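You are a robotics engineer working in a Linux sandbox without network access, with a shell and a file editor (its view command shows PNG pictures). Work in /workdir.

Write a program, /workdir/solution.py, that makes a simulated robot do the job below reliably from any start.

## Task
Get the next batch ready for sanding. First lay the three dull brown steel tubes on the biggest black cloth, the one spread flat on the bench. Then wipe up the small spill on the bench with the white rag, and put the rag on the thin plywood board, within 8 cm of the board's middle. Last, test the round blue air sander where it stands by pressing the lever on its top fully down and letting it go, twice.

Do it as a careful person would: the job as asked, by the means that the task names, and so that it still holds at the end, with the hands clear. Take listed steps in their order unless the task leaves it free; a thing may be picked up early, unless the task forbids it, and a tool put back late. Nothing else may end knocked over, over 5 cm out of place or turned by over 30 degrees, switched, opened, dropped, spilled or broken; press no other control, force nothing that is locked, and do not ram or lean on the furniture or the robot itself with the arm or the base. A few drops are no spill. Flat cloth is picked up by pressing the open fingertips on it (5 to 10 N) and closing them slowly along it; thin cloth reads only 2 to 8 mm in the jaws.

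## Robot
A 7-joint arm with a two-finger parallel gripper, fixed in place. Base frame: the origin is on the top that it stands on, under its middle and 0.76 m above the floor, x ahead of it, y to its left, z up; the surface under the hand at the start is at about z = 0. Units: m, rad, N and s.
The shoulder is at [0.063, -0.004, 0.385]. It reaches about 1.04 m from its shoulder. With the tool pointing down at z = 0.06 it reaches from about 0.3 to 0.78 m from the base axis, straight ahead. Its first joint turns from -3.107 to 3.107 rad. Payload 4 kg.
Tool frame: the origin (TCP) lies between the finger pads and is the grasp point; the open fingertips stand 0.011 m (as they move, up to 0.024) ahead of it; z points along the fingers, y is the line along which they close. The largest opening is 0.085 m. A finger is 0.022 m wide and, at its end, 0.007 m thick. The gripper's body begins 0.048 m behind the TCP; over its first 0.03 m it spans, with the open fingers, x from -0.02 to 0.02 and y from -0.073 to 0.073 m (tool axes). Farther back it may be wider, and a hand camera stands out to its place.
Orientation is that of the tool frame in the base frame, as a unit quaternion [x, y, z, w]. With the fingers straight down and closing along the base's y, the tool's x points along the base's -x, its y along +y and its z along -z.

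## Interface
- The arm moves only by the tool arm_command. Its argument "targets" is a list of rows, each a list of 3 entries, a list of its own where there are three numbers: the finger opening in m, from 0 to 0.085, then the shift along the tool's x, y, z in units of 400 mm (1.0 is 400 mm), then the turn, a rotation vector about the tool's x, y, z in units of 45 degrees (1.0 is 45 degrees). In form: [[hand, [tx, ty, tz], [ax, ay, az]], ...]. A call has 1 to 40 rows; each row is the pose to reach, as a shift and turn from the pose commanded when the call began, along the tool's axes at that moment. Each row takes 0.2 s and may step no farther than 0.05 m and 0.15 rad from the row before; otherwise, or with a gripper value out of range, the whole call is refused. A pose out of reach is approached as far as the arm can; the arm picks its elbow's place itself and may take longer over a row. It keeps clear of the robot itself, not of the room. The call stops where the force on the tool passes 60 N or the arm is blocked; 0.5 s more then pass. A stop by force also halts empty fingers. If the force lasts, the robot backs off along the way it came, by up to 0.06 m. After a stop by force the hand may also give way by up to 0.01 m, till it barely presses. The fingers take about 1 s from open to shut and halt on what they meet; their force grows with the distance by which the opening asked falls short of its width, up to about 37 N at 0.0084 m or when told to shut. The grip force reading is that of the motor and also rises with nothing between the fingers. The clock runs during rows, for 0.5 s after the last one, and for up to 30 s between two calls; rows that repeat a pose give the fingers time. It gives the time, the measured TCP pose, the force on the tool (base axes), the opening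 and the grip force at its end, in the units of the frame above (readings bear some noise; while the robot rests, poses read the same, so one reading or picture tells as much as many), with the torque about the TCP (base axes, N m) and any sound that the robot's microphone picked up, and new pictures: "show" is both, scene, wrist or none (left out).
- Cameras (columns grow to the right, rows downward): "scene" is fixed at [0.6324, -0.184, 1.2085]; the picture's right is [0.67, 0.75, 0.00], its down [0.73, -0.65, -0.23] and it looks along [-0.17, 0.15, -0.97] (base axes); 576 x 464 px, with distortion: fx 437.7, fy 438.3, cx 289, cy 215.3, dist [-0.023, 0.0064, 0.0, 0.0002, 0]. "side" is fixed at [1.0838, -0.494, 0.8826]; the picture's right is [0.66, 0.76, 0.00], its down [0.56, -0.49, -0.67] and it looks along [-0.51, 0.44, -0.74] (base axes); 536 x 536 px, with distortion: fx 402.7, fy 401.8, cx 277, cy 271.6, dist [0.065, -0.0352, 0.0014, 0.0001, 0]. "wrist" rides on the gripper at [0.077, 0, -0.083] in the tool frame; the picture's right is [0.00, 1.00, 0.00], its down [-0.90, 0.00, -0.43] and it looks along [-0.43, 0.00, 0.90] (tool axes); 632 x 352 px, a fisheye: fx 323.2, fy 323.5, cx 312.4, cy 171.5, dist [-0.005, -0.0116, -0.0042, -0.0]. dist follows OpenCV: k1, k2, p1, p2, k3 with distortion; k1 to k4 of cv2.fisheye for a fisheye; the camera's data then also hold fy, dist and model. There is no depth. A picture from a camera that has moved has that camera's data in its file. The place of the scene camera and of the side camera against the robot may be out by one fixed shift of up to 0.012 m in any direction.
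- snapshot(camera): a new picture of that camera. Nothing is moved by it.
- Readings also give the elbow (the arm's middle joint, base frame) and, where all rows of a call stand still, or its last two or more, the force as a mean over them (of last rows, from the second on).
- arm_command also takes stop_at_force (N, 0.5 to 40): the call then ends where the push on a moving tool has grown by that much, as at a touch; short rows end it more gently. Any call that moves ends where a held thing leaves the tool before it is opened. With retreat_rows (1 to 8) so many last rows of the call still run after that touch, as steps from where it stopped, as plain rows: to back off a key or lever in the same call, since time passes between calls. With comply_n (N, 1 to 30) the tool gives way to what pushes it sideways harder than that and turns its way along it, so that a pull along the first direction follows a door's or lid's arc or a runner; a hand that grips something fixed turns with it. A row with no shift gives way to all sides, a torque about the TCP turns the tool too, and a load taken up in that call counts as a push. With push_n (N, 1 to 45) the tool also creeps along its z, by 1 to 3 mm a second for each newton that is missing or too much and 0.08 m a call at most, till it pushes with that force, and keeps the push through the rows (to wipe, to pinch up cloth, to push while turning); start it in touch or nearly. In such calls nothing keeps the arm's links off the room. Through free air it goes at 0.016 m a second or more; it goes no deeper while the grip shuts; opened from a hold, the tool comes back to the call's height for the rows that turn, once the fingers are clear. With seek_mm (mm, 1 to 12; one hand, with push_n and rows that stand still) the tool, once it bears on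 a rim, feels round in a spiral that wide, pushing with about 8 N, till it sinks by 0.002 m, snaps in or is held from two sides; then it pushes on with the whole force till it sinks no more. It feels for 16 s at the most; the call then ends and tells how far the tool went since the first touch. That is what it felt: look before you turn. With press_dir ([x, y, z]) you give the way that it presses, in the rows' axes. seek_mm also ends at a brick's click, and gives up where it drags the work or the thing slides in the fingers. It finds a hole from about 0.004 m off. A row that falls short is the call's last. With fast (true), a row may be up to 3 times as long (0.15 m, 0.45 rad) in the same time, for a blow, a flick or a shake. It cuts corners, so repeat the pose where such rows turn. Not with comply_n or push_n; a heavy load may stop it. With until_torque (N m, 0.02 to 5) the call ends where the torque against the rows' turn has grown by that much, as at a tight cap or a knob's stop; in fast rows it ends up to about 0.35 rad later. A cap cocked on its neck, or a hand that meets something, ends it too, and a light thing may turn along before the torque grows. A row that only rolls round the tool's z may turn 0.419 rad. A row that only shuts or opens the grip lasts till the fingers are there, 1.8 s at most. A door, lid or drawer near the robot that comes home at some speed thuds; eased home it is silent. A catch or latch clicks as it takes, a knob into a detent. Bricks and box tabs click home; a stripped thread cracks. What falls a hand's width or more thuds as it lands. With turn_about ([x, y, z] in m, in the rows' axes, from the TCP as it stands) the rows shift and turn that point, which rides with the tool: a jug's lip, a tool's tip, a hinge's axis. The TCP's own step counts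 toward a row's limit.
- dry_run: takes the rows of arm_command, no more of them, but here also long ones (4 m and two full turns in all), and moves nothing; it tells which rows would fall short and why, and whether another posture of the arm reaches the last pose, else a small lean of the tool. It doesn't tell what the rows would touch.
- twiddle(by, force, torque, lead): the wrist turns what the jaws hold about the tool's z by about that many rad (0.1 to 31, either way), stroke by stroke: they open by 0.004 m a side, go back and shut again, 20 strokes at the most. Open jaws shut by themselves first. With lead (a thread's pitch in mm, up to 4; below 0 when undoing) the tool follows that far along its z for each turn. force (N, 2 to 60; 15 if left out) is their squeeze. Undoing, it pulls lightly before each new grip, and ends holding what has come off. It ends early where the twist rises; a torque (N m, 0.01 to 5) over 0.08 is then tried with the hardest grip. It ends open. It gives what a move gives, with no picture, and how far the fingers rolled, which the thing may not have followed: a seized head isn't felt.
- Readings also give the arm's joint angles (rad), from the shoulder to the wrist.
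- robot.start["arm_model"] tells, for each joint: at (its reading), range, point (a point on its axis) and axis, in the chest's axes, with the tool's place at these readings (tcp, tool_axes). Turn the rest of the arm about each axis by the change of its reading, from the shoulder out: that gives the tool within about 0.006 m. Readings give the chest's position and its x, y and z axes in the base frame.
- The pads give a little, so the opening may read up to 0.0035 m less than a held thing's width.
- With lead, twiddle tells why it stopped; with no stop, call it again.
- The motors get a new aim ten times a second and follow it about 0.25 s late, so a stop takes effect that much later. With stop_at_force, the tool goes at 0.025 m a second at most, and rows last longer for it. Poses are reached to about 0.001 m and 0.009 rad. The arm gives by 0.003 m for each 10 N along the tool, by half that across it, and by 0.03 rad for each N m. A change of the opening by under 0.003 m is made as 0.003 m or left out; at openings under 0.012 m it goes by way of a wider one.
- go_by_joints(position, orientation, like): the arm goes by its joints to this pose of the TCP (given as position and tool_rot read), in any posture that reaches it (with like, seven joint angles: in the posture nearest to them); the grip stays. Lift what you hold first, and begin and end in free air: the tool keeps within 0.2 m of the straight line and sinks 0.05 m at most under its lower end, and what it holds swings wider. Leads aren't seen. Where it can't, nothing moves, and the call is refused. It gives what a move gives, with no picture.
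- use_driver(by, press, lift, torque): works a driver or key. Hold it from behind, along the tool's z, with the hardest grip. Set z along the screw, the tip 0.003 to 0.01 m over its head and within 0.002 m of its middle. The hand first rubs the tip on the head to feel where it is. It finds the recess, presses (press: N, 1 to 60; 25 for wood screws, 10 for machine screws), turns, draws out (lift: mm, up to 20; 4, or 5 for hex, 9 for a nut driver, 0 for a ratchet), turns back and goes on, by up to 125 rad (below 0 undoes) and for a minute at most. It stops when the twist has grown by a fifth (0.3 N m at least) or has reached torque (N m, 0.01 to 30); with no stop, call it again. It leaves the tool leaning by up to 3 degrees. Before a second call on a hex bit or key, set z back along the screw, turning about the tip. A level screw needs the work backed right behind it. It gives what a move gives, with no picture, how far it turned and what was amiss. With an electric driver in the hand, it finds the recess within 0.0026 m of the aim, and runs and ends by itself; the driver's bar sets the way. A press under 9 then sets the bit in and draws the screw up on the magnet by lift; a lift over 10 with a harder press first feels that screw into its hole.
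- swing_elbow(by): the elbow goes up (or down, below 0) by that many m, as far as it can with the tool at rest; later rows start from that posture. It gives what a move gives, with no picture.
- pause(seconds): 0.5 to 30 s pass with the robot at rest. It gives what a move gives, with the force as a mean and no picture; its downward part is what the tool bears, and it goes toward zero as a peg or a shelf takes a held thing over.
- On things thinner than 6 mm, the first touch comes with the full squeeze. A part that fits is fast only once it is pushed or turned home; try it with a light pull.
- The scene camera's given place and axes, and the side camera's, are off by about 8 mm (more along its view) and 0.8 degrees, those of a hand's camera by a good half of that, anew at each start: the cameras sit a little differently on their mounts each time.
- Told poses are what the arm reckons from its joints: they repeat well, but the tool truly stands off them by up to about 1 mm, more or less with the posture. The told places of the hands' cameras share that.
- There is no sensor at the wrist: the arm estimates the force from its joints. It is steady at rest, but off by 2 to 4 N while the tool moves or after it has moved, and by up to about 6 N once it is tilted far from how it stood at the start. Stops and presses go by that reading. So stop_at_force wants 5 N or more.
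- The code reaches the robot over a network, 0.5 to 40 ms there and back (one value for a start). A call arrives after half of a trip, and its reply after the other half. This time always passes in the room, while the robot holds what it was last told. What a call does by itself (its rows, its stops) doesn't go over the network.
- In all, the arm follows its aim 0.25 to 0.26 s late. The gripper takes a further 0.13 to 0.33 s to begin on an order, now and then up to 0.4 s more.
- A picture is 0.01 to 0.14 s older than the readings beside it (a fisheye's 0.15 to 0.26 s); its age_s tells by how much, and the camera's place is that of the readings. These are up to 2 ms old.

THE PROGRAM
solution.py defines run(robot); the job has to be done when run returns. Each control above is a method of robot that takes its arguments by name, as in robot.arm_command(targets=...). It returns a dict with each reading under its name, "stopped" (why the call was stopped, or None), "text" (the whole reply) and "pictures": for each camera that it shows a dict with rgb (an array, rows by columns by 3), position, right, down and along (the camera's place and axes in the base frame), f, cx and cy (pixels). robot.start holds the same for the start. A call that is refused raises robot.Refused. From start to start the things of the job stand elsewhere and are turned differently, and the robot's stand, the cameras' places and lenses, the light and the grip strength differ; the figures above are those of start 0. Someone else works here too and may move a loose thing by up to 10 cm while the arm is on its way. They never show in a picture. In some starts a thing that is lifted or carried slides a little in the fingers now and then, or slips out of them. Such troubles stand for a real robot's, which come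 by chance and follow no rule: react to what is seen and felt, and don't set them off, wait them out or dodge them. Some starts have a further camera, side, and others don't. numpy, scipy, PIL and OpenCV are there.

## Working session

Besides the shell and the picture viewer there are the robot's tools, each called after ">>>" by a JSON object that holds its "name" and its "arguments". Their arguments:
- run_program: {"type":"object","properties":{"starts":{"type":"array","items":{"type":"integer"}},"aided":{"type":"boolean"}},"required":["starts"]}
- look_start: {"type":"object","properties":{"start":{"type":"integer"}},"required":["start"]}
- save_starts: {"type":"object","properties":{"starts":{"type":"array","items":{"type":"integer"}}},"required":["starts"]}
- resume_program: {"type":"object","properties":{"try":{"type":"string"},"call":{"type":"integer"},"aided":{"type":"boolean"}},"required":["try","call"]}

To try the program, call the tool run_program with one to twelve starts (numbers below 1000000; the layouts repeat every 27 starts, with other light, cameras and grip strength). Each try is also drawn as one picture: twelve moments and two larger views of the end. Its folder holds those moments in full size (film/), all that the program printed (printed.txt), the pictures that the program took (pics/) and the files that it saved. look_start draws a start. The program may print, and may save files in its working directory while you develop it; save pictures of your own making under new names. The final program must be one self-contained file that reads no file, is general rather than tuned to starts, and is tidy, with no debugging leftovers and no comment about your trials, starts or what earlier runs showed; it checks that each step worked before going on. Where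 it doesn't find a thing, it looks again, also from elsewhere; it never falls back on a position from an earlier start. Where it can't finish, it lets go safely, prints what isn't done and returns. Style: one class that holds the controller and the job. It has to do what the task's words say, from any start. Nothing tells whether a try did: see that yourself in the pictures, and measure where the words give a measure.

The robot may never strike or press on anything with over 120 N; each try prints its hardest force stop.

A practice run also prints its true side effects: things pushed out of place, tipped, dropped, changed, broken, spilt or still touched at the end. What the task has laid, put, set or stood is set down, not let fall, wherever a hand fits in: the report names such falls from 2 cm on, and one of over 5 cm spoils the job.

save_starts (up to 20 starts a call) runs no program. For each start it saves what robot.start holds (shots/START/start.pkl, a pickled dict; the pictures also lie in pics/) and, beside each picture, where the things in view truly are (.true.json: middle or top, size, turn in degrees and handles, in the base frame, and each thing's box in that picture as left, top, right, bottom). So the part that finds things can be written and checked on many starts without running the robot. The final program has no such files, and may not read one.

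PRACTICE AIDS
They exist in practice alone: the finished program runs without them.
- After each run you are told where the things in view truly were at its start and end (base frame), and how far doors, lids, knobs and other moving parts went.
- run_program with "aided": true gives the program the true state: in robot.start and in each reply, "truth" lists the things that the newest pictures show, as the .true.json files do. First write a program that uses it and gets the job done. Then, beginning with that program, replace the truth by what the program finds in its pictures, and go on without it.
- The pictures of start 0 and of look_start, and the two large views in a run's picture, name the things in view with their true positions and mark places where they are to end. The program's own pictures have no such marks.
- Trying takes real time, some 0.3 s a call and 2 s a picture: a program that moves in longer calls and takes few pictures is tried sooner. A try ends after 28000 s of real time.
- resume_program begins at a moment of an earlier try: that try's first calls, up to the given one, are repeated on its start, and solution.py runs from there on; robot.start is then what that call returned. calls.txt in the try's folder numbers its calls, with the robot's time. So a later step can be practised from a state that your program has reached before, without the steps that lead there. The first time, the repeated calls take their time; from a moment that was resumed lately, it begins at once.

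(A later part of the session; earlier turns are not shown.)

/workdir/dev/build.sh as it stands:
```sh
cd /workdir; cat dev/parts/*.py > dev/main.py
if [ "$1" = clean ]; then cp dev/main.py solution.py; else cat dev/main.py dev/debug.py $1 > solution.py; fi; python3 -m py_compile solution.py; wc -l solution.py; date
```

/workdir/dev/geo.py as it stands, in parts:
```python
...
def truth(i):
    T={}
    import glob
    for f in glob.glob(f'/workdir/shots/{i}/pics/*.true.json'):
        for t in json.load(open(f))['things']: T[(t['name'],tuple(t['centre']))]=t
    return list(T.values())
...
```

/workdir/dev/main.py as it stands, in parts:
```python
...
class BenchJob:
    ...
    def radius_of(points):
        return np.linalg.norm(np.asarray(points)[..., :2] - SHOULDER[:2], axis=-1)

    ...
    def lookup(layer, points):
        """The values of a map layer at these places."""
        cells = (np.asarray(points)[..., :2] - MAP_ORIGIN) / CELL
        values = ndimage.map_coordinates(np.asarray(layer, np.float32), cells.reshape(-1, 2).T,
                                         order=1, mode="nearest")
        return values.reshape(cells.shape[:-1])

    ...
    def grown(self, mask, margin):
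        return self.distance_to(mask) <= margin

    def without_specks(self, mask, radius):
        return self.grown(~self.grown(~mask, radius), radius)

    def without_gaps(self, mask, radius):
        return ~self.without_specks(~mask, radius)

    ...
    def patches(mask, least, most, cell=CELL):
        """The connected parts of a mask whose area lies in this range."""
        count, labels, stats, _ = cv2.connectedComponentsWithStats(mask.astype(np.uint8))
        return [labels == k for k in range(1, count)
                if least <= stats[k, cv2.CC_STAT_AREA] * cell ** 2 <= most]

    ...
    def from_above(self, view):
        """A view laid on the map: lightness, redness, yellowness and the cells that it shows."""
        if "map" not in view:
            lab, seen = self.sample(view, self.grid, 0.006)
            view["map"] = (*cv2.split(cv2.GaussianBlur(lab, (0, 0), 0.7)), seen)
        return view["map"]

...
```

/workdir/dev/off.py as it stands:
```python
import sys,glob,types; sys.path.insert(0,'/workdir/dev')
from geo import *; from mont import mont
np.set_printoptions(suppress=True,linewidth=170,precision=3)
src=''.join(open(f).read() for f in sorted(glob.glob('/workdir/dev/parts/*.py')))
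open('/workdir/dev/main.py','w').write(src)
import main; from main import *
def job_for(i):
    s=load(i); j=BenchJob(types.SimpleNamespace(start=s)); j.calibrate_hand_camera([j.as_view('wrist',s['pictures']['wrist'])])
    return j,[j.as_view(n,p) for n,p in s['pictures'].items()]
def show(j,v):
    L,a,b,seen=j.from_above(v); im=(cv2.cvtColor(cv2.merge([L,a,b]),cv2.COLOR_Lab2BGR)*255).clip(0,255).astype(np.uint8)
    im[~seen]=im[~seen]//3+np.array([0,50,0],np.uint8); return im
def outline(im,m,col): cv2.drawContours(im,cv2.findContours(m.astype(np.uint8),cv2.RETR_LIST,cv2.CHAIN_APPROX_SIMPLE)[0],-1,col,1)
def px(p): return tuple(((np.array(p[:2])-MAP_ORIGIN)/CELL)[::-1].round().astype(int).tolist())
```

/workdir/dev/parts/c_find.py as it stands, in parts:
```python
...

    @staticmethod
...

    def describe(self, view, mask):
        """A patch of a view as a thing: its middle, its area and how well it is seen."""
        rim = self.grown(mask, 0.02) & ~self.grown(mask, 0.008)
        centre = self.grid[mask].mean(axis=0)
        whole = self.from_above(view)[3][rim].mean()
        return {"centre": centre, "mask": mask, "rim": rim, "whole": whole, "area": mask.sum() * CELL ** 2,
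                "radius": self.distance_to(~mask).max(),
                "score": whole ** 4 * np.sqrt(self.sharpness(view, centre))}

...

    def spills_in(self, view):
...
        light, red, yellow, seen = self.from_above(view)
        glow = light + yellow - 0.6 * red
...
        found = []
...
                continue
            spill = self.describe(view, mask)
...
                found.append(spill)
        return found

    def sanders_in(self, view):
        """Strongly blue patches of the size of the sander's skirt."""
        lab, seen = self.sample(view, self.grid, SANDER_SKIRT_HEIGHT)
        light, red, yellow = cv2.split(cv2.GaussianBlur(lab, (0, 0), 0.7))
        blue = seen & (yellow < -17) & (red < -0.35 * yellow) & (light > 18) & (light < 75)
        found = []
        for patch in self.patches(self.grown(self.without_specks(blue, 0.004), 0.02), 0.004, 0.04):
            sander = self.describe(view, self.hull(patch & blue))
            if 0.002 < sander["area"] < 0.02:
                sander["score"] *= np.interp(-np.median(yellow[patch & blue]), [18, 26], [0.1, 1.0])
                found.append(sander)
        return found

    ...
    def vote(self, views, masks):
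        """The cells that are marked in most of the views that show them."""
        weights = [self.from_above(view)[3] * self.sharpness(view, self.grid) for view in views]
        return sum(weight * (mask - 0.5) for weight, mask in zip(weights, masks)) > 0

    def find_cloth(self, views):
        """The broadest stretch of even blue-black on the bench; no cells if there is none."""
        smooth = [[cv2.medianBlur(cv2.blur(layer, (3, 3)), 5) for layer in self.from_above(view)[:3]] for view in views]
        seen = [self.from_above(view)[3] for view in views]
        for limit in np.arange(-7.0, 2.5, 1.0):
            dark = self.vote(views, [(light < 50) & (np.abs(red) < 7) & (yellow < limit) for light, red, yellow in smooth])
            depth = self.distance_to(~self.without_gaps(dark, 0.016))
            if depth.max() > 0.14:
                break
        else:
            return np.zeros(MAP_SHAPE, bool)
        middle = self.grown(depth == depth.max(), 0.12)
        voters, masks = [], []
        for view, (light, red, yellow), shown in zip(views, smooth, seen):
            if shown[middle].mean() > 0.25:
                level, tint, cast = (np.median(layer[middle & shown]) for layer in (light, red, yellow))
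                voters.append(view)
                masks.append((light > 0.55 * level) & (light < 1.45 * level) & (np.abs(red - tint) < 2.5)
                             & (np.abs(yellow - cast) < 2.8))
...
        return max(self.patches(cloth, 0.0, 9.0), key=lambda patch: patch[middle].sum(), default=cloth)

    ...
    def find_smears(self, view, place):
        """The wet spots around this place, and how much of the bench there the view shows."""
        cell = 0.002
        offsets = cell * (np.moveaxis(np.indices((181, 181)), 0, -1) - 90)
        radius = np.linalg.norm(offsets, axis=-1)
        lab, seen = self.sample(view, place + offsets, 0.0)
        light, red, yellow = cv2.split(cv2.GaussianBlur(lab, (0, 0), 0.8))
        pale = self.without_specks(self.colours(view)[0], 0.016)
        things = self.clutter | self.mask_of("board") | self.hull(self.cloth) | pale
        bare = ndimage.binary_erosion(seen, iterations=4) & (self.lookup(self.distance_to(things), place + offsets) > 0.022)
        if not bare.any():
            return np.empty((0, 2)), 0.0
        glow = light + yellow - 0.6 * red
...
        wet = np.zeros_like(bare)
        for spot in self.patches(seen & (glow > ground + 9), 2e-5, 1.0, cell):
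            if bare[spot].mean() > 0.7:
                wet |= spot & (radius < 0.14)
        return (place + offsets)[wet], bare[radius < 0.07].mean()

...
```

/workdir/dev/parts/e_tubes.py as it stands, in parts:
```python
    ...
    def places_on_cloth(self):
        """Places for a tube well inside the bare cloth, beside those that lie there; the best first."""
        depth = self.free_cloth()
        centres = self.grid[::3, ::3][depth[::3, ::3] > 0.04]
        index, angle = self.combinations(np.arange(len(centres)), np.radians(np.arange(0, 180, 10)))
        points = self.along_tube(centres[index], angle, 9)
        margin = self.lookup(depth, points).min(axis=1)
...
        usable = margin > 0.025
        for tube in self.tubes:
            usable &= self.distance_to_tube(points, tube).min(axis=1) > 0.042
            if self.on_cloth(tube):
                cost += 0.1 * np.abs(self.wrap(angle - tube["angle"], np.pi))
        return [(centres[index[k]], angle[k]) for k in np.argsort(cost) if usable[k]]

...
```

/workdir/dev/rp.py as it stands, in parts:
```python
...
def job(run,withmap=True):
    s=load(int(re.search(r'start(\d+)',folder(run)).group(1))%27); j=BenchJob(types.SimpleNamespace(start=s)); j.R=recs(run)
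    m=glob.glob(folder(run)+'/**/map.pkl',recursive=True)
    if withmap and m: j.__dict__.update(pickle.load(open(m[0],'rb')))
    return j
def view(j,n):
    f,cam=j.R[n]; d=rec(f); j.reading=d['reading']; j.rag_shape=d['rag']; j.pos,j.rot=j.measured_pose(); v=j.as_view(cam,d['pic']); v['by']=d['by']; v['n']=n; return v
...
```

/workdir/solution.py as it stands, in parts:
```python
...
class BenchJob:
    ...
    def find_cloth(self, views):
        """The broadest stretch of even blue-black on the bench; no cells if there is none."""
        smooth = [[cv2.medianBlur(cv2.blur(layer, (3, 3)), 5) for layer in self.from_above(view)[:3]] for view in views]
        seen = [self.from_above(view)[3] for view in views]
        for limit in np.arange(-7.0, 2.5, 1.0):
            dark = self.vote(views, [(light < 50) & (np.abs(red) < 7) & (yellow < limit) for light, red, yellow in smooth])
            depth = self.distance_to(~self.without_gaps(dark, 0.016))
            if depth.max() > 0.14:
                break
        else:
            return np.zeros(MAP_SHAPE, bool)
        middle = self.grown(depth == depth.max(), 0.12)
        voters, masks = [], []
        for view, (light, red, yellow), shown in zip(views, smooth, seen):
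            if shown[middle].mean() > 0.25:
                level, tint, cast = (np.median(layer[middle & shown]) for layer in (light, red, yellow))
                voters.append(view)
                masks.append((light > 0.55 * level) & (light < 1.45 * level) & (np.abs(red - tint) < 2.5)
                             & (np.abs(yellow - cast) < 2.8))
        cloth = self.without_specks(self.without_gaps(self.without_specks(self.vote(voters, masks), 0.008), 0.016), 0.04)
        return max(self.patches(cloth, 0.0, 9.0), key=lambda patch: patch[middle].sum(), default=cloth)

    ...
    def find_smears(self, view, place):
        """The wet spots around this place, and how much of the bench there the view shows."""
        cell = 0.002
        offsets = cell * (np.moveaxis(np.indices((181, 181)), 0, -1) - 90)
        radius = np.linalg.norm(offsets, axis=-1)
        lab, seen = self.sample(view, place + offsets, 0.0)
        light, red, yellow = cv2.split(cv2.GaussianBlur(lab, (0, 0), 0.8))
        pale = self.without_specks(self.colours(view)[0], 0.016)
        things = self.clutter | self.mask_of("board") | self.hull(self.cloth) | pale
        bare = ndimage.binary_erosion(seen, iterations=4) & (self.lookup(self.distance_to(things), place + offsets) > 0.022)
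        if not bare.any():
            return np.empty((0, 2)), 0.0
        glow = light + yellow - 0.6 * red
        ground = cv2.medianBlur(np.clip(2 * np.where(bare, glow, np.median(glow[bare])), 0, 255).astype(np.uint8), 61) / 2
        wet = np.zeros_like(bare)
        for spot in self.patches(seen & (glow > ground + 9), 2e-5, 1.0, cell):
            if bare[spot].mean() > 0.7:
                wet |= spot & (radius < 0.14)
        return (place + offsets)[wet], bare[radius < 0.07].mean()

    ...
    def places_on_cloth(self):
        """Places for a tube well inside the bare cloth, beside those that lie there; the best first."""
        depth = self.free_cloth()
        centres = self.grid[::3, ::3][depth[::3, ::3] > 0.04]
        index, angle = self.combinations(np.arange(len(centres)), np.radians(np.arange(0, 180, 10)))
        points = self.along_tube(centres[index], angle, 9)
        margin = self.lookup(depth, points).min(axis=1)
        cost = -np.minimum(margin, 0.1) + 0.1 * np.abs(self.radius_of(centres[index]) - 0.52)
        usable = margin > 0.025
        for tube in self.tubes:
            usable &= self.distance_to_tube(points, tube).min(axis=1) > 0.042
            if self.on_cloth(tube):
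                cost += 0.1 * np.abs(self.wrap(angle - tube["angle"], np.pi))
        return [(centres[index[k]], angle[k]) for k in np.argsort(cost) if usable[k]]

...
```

View /workdir/view/a.jpg

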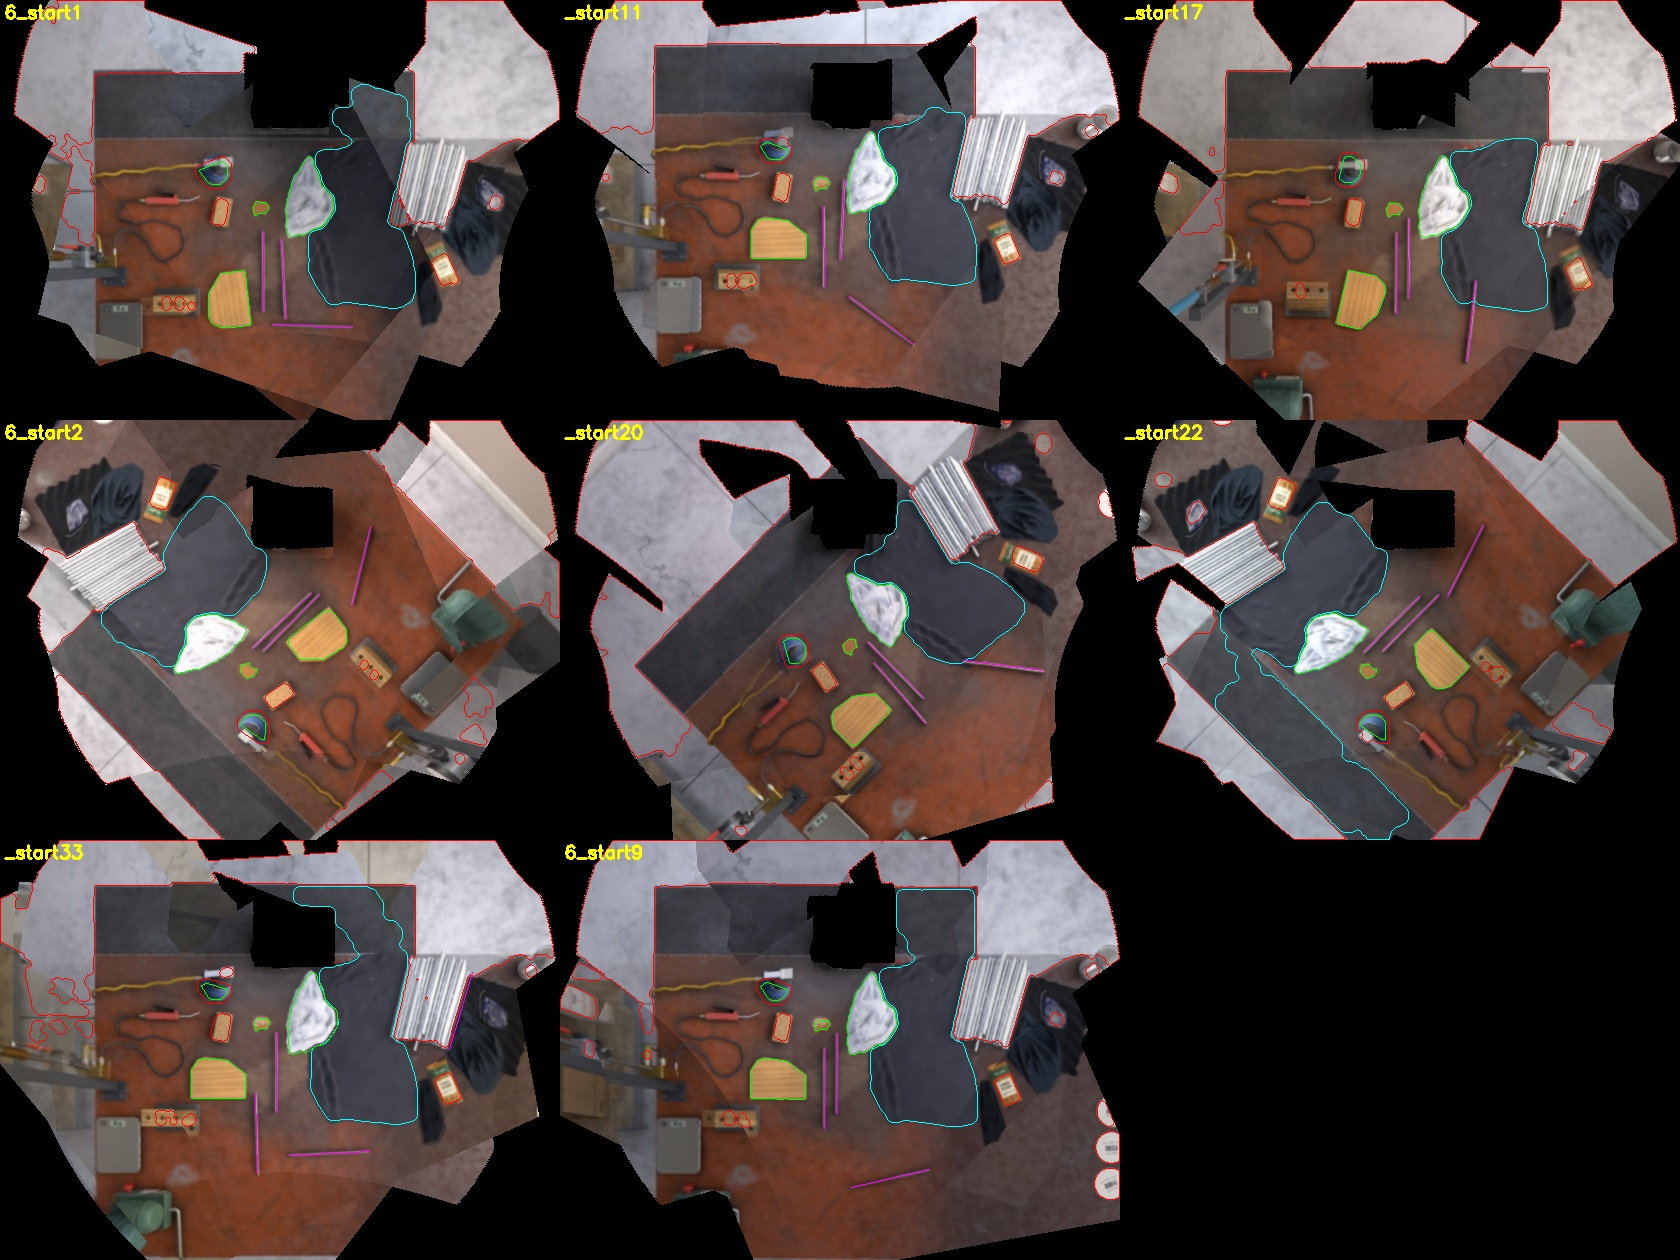

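```bash
cd /workdir && python3 - <<'EOF'
import re
p='dev/parts/c_find.py'; s=open(p).read()
a=s.index('    def spills_in('); b=s.index('    def sanders_in(')
s=s[:a]+'''    def spills_in(self, view):
        """Small, compact, orange-brown patches that stand alone on the bench."""
        light, red, yellow, seen = self.from_above(view)
        glow = light + yellow - 0.6 * red
        excess = glow - self.local_median(glow, seen, 41)
        found = []
        for mask in self.patches(self.without_specks(self.without_gaps(seen & (excess > 16), 0.006), 0.009), 0.0007, 0.007):
            hue = np.median(red[mask]) / max(np.median(yellow[mask]), 1.0)
            if not (0.33 < hue < 0.66 and np.median(yellow[mask]) > 18):
                continue
            spill = self.describe(view, mask)
            bench = (np.abs(excess) < 12) & (red > 0)
            if bench[spill["rim"]].mean() > 0.7 and spill["whole"] > 0.8 and spill["area"] < 9 * spill["radius"] ** 2:
                spill["score"] *= (np.interp(hue, [0.33, 0.43], [0.2, 1.0])
                                   * np.interp(spill["area"], [0.0007, 0.002, 0.004, 0.007], [0.3, 1.0, 1.0, 0.1]))
                found.append(spill)
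        return found

'''+s[b:]
s=s.replace('''        ground = cv2.medianBlur(np.clip(2 * np.where(bare, glow, np.median(glow[bare])), 0, 255).astype(np.uint8), 61) / 2
''','''        ground = self.local_median(glow, bare, 61)
''')
s=s.replace('''    def describe(self, view, mask):''','''    @staticmethod
    def local_median(values, valid, size):
        """The median round each cell of values between 0 and 127, counting invalid cells as typical."""
        filled = np.where(valid, values, np.median(values[valid]) if valid.any() else 0.0)
        return cv2.medianBlur(np.clip(2 * filled, 0, 255).astype(np.uint8), size) / 2

    def describe(self, view, mask):''')
s=s.replace('''        cloth = self.without_specks(self.without_gaps(self.without_specks(self.vote(voters, masks), 0.008), 0.016), 0.04)
''','''        cloth = self.without_specks(self.vote(voters, masks) & self.grown(middle, 0.37), 0.008)
        cloth = self.without_specks(self.without_gaps(cloth, 0.016), 0.04)
''')
open(p,'w').write(s)
p='dev/parts/e_tubes.py'; s=open(p).read()
s=s.replace('''        cost = -np.minimum(margin, 0.1) + 0.1 * np.abs(self.radius_of(centres[index]) - 0.52)
''','''        middle = np.average(self.grid.reshape(-1, 2), axis=0, weights=depth.ravel() ** 3)
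        cost = -np.minimum(margin, 0.08) + 0.4 * np.linalg.norm(centres[index] - middle, axis=1)
''')
open(p,'w').write(s)
EOF
cat > dev/t4.py <<'EOF'
from rp import *
def check(j,V,i):
    B=bench(i);T=truth(i%27)
    tr=dict(board=[t['centre'] for t in T if t['name'].startswith('ply')][0],rag=B([.3,.115,0]),spill=B([.337,-.078,0]),sander=B([.18,-.26,0]))
    out=f'{i}: '
    for n,det in dict(spill=j.spills_in).items():
        for v in V:
            ok=False
            for t in det(v):
                e=np.linalg.norm(t['centre']-tr[n][:2]); ok|=e<0.06
                out+=f"{v['name'][:2]}{e*1000:.0f}/{t['area']*1e4:.0f} " if e<0.06 else f"!!{v['name'][:2]}{t['centre'].round(2)}s{t['score']:.2f} "
            if not ok and j.lookup(~j.grown(~j.from_above(v)[3],0.05),tr[n])>.5: out+=f"MISS{v['name']} "
    print(out)
for r in sorted(glob.glob('/workdir/runs/006_*')):
    j=job(r); check(j,[view(j,n) for n in j.R if n<=12],int(r.split('start')[1]))
for i in range(40):
    j,V=job_for(i); check(j,V,i)
EOF
cd dev; python3 t4.py
```

```text
1: sc12/31 !!wr[ 0.7  -0.18]s0.36 !!wr[ 0.87 -0.14]s0.42 si10/29 !!si[ 0.89 -0.26]s0.29 sc13/30 wr7/33 !!wr[ 0.71 -0.19]s0.47 !!wr[ 0.88 -0.14]s0.51 !!wr[ 0.88 -0.26]s0.63 si10/28 !!si[ 0.88 -0.27]s0.21 sc12/31 !!wr[ 0.88 -0.14]s0.31 !!wr[ 0.89 -0.26]s0.39 si9/30 
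11: !!wr[ 0.59 -0.16]s0.35 !!wr[ 0.61 -0.33]s0.55 si6/33 sc10/33 wr4/33 si6/33 sc10/33 si6/34 
17: sc10/33 !!sc[ 0.7  -0.19]s0.41 !!sc[ 0.74 -0.08]s0.41 !!sc[ 0.89 -0.21]s0.54 !!wr[ 0.88 -0.21]s0.31 si2/32 !!si[ 0.7 -0.2]s0.76 !!si[ 0.74 -0.09]s0.77 !!si[ 0.89 -0.21]s0.99 !!sc[ 0.7  -0.19]s0.42 !!sc[ 0.74 -0.08]s0.41 !!sc[ 0.89 -0.21]s0.52 wr2/31 !!wr[ 0.71 -0.19]s0.39 !!wr[ 0.74 -0.09]s0.46 !!wr[ 0.89 -0.21]s0.47 si2/32 !!si[ 0.7 -0.2]s0.77 !!si[ 0.74 -0.09]s0.79 !!si[ 0.88 -0.22]s1.00 sc11/32 !!sc[ 0.7  -0.19]s0.40 !!sc[ 0.74 -0.08]s0.47 !!sc[ 0.89 -0.21]s0.57 !!wr[ 0.71 -0.2 ]s0.30 !!wr[ 0.74 -0.09]s0.31 si2/32 !!si[ 0.7 -0.2]s0.75 !!si[ 0.74 -0.09]s0.80 !!si[ 0.89 -0.21]s1.03 
2: !!sc[0.38 0.19]s0.29 sc9/32 !!wr[0.49 0.25]s0.51 si9/32 sc9/31 !!wr[0.51 0.06]s0.69 !!wr[0.54 0.17]s0.40 wr7/32 si9/32 !!sc[0.38 0.19]s0.33 !!sc[0.5  0.25]s0.31 sc9/31 wr12/33 !!si[0.51 0.06]s0.19 si8/32 
20: !!sc[0.89 0.05]s0.29 !!wr[0.89 0.04]s0.64 si7/32 sc6/34 !!sc[0.89 0.05]s0.24 wr5/31 !!wr[0.89 0.05]s0.93 si7/32 sc6/35 !!sc[0.89 0.05]s0.27 !!wr[0.74 0.16]s0.62 !!wr[0.89 0.05]s0.65 si7/33 
22: !!sc[0.59 0.25]s0.16 sc5/32 wr9/33 si4/32 wr8/31 si5/33 sc5/32 si4/32 
33: sc8/33 !!sc[ 0.5  -0.32]s0.27 !!sc[ 0.59 -0.15]s0.22 !!sc[ 0.61 -0.34]s0.28 !!wr[ 0.5  -0.33]s0.56 !!wr[ 0.61 -0.34]s0.55 si10/34 !!si[ 0.5  -0.33]s0.13 !!si[ 0.61 -0.34]s0.18 wr6/33 si11/34 !!si[ 0.5  -0.33]s0.14 !!si[ 0.61 -0.34]s0.16 sc8/33 !!sc[ 0.5  -0.32]s0.38 !!sc[ 0.59 -0.15]s0.35 !!sc[ 0.61 -0.34]s0.34 si11/34 !!si[ 0.5  -0.33]s0.25 !!si[ 0.59 -0.16]s0.19 !!si[ 0.61 -0.34]s0.23 
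9: sc7/31 !!sc[ 0.49 -0.32]s0.49 !!sc[ 0.59 -0.16]s0.40 !!sc[ 0.61 -0.34]s0.53 !!wr[ 0.59 -0.16]s0.30 !!wr[ 0.61 -0.34]s0.42 si5/33 !!si[ 0.5  -0.33]s0.51 !!si[ 0.59 -0.16]s0.47 !!si[ 0.61 -0.34]s0.53 sc7/31 !!sc[ 0.5  -0.32]s0.50 !!sc[ 0.59 -0.16]s0.39 !!sc[ 0.61 -0.34]s0.55 wr4/30 si5/31 !!si[ 0.59 -0.16]s0.48 !!si[ 0.61 -0.34]s0.60 sc8/30 !!sc[ 0.5  -0.32]s0.61 !!sc[ 0.59 -0.15]s0.65 !!sc[ 0.61 -0.34]s0.66 si5/32 !!si[ 0.5  -0.33]s0.63 !!si[ 0.59 -0.16]s0.70 !!si[ 0.61 -0.34]s0.57 
0: sc13/33 !!sc[ 0.6  -0.18]s0.27 !!sc[ 0.76 -0.27]s0.41 !!sc[ 0.78 -0.16]s0.30 wr9/33 si22/33 !!si[ 0.58 -0.17]s0.22 
1: !!wr[ 0.71 -0.18]s0.58 !!wr[ 0.88 -0.14]s0.51 si14/29 !!si[ 0.88 -0.26]s0.22 
2: !!sc[0.37 0.16]s0.10 !!sc[0.49 0.05]s0.25 sc26/31 !!wr[0.5  0.06]s0.92 wr1/32 si7/33 
3: si12/33 
4: sc17/31 !!sc[ 0.76 -0.27]s0.26 wr10/29 si19/32 !!si[ 0.59 -0.18]s0.26 !!si[ 0.77 -0.17]s0.29 
5: sc13/32 !!sc[ 0.68 -0.1 ]s0.35 !!sc[ 0.7  -0.28]s0.42 wr11/32 si13/32 
6: !!wr[ 0.59 -0.16]s0.68 !!wr[ 0.61 -0.35]s0.68 si3/34 
7: sc12/33 !!sc[ 0.69 -0.22]s0.25 
8: sc36/31 !!sc[ 0.61 -0.17]s0.34 !!sc[ 0.62 -0.35]s0.45 si14/32 !!si[ 0.62 -0.16]s0.65 
9: sc15/30 !!sc[ 0.49 -0.33]s0.49 !!sc[ 0.58 -0.16]s0.39 !!sc[ 0.6  -0.34]s0.64 !!wr[ 0.49 -0.33]s0.46 !!wr[ 0.59 -0.16]s0.46 !!wr[ 0.61 -0.34]s0.54 si11/32 !!si[ 0.49 -0.34]s0.53 !!si[ 0.58 -0.17]s0.49 !!si[ 0.6  -0.36]s0.60 
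10: sc20/33 !!wr[ 0.55 -0.33]s0.58 si16/32 !!si[ 0.56 -0.33]s0.32 !!si[ 0.65 -0.17]s0.17 
11: sc26/33 !!wr[ 0.59 -0.16]s0.74 !!wr[ 0.61 -0.34]s0.68 si12/34 
12: !!wr[0.47 0.1 ]s0.62 !!wr[0.59 0.25]s0.68 wr6/30 !!wr[0.66 0.15]s0.62 !!si[0.48 0.1 ]s0.78 si10/33 
13: sc7/33 wr13/30 si19/35 !!si[ 0.52 -0.25]s0.63 
14: sc20/33 wr10/32 !!wr[ 0.47 -0.14]s0.98 si1/32 
15: sc36/33 !!wr[ 0.61 -0.35]s0.28 si10/33 
16: sc9/32 !!sc[ 0.62 -0.18]s0.66 !!sc[ 0.79 -0.13]s0.74 wr16/30 si5/30 !!si[ 0.78 -0.25]s0.40 !!si[ 0.78 -0.13]s0.28 
17: !!sc[ 0.7  -0.19]s0.46 !!sc[ 0.73 -0.07]s0.46 !!sc[ 0.88 -0.2 ]s0.56 si14/32 !!si[ 0.7  -0.18]s0.83 !!si[ 0.74 -0.07]s0.77 !!si[ 0.89 -0.2 ]s1.02 
18: sc20/31 !!sc[ 0.74 -0.08]s0.30 !!sc[ 0.92 -0.06]s0.35 wr11/31 si13/32 !!si[ 0.74 -0.1 ]s0.57 !!si[ 0.9  -0.19]s0.74 !!si[ 0.91 -0.07]s0.61 
19: sc14/32 !!si[0.49 0.11]s0.25 si23/33 
20: sc21/33 !!sc[0.87 0.06]s0.27 wr7/32 !!wr[0.89 0.05]s0.98 si16/33 
21: sc6/32 !!wr[0.49 0.2 ]s0.22 !!si[0.49 0.17]s0.79 si19/33 !!si[0.64 0.07]s0.50 
22: sc29/33 wr9/31 si10/32 
23: sc18/33 !!sc[ 0.61 -0.29]s0.41 !!wr[ 0.51 -0.29]s0.79 !!wr[ 0.6  -0.12]s0.79 !!wr[ 0.62 -0.3 ]s0.84 si11/34 !!si[ 0.59 -0.12]s0.42 !!si[ 0.61 -0.3 ]s0.45 
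24: sc8/33 wr10/31 si5/32 !!si[ 0.49 -0.32]s0.30 !!si[ 0.58 -0.16]s0.29 
25: sc19/33 !!wr[ 0.61 -0.34]s0.89 si4/33 !!si[ 0.59 -0.16]s0.36 
26: sc14/32 si4/32 
27: !!sc[ 0.6  -0.17]s0.11 !!sc[ 0.76 -0.27]s0.42 !!sc[ 0.77 -0.16]s0.25 si21/33 !!si[ 0.59 -0.19]s0.62 !!si[ 0.76 -0.29]s0.80 !!si[ 0.77 -0.18]s0.67 
28: sc31/32 !!sc[ 0.85 -0.14]s0.20 !!sc[ 0.86 -0.25]s0.40 wr7/34 si19/31 !!si[ 0.72 -0.18]s0.24 !!si[ 0.9  -0.14]s0.24 !!si[ 0.9  -0.25]s0.41 
29: wr2/31 si0/31 
30: sc19/33 !!sc[ 0.49 -0.34]s0.45 !!sc[ 0.58 -0.17]s0.38 !!sc[ 0.6  -0.35]s0.49 si17/31 !!si[ 0.5  -0.33]s0.62 !!si[ 0.59 -0.17]s0.41 !!si[ 0.62 -0.34]s0.59 
31: sc13/32 !!sc[ 0.78 -0.28]s0.27 wr9/33 si22/32 
32: sc3/31 wr12/31 !!wr[ 0.71 -0.29]s0.52 si34/31 
33: sc21/33 !!sc[ 0.48 -0.33]s0.29 !!sc[ 0.57 -0.17]s0.22 !!sc[ 0.6  -0.35]s0.27 wr9/30 !!wr[ 0.55 -0.16]s0.32 !!wr[ 0.61 -0.34]s0.73 si2/34 !!si[ 0.51 -0.34]s0.14 !!si[ 0.62 -0.35]s0.19 
34: !!si[ 0.52 -0.23]s0.37 
35: sc18/32 si18/32 
36: sc16/30 !!sc[ 0.59 -0.15]s0.56 !!wr[ 0.59 -0.16]s1.29 !!wr[ 0.61 -0.34]s1.29 si7/33 !!si[ 0.59 -0.15]s0.32 
37: sc17/34 wr7/32 si3/32 
38: !!sc[ 0.62 -0.35]s0.20 !!wr[ 0.59 -0.16]s0.45 !!wr[ 0.61 -0.34]s0.57 si4/32 !!si[ 0.5  -0.34]s0.47 !!si[ 0.59 -0.16]s0.38 !!si[ 0.61 -0.35]s0.44 
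39: sc2/31 !!wr[0.59 0.25]s0.78 wr9/32 !!wr[0.7 0. ]s0.23 !!si[0.6  0.24]s0.87 si30/31 !!si[0.67 0.14]s0.96 
```

```bash
cd /workdir && python3 - <<'EOF'
p='dev/parts/c_find.py'; s=open(p).read()
s=s.replace("bench = (np.abs(excess) < 12) & (red > 0)","bench = (np.abs(excess) < 14) & (red > 0) & (glow < np.median(glow[mask]) - 14)")
s=s.replace('bench[spill["rim"]].mean() > 0.7','bench[spill["rim"]].mean() > 0.8')
open(p,'w').write(s)
EOF
cd dev; python3 t4.py | grep -E '!!|MISS'; cd ..; bash dev/build.sh
```

```text
1314 solution.py
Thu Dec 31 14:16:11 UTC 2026
```

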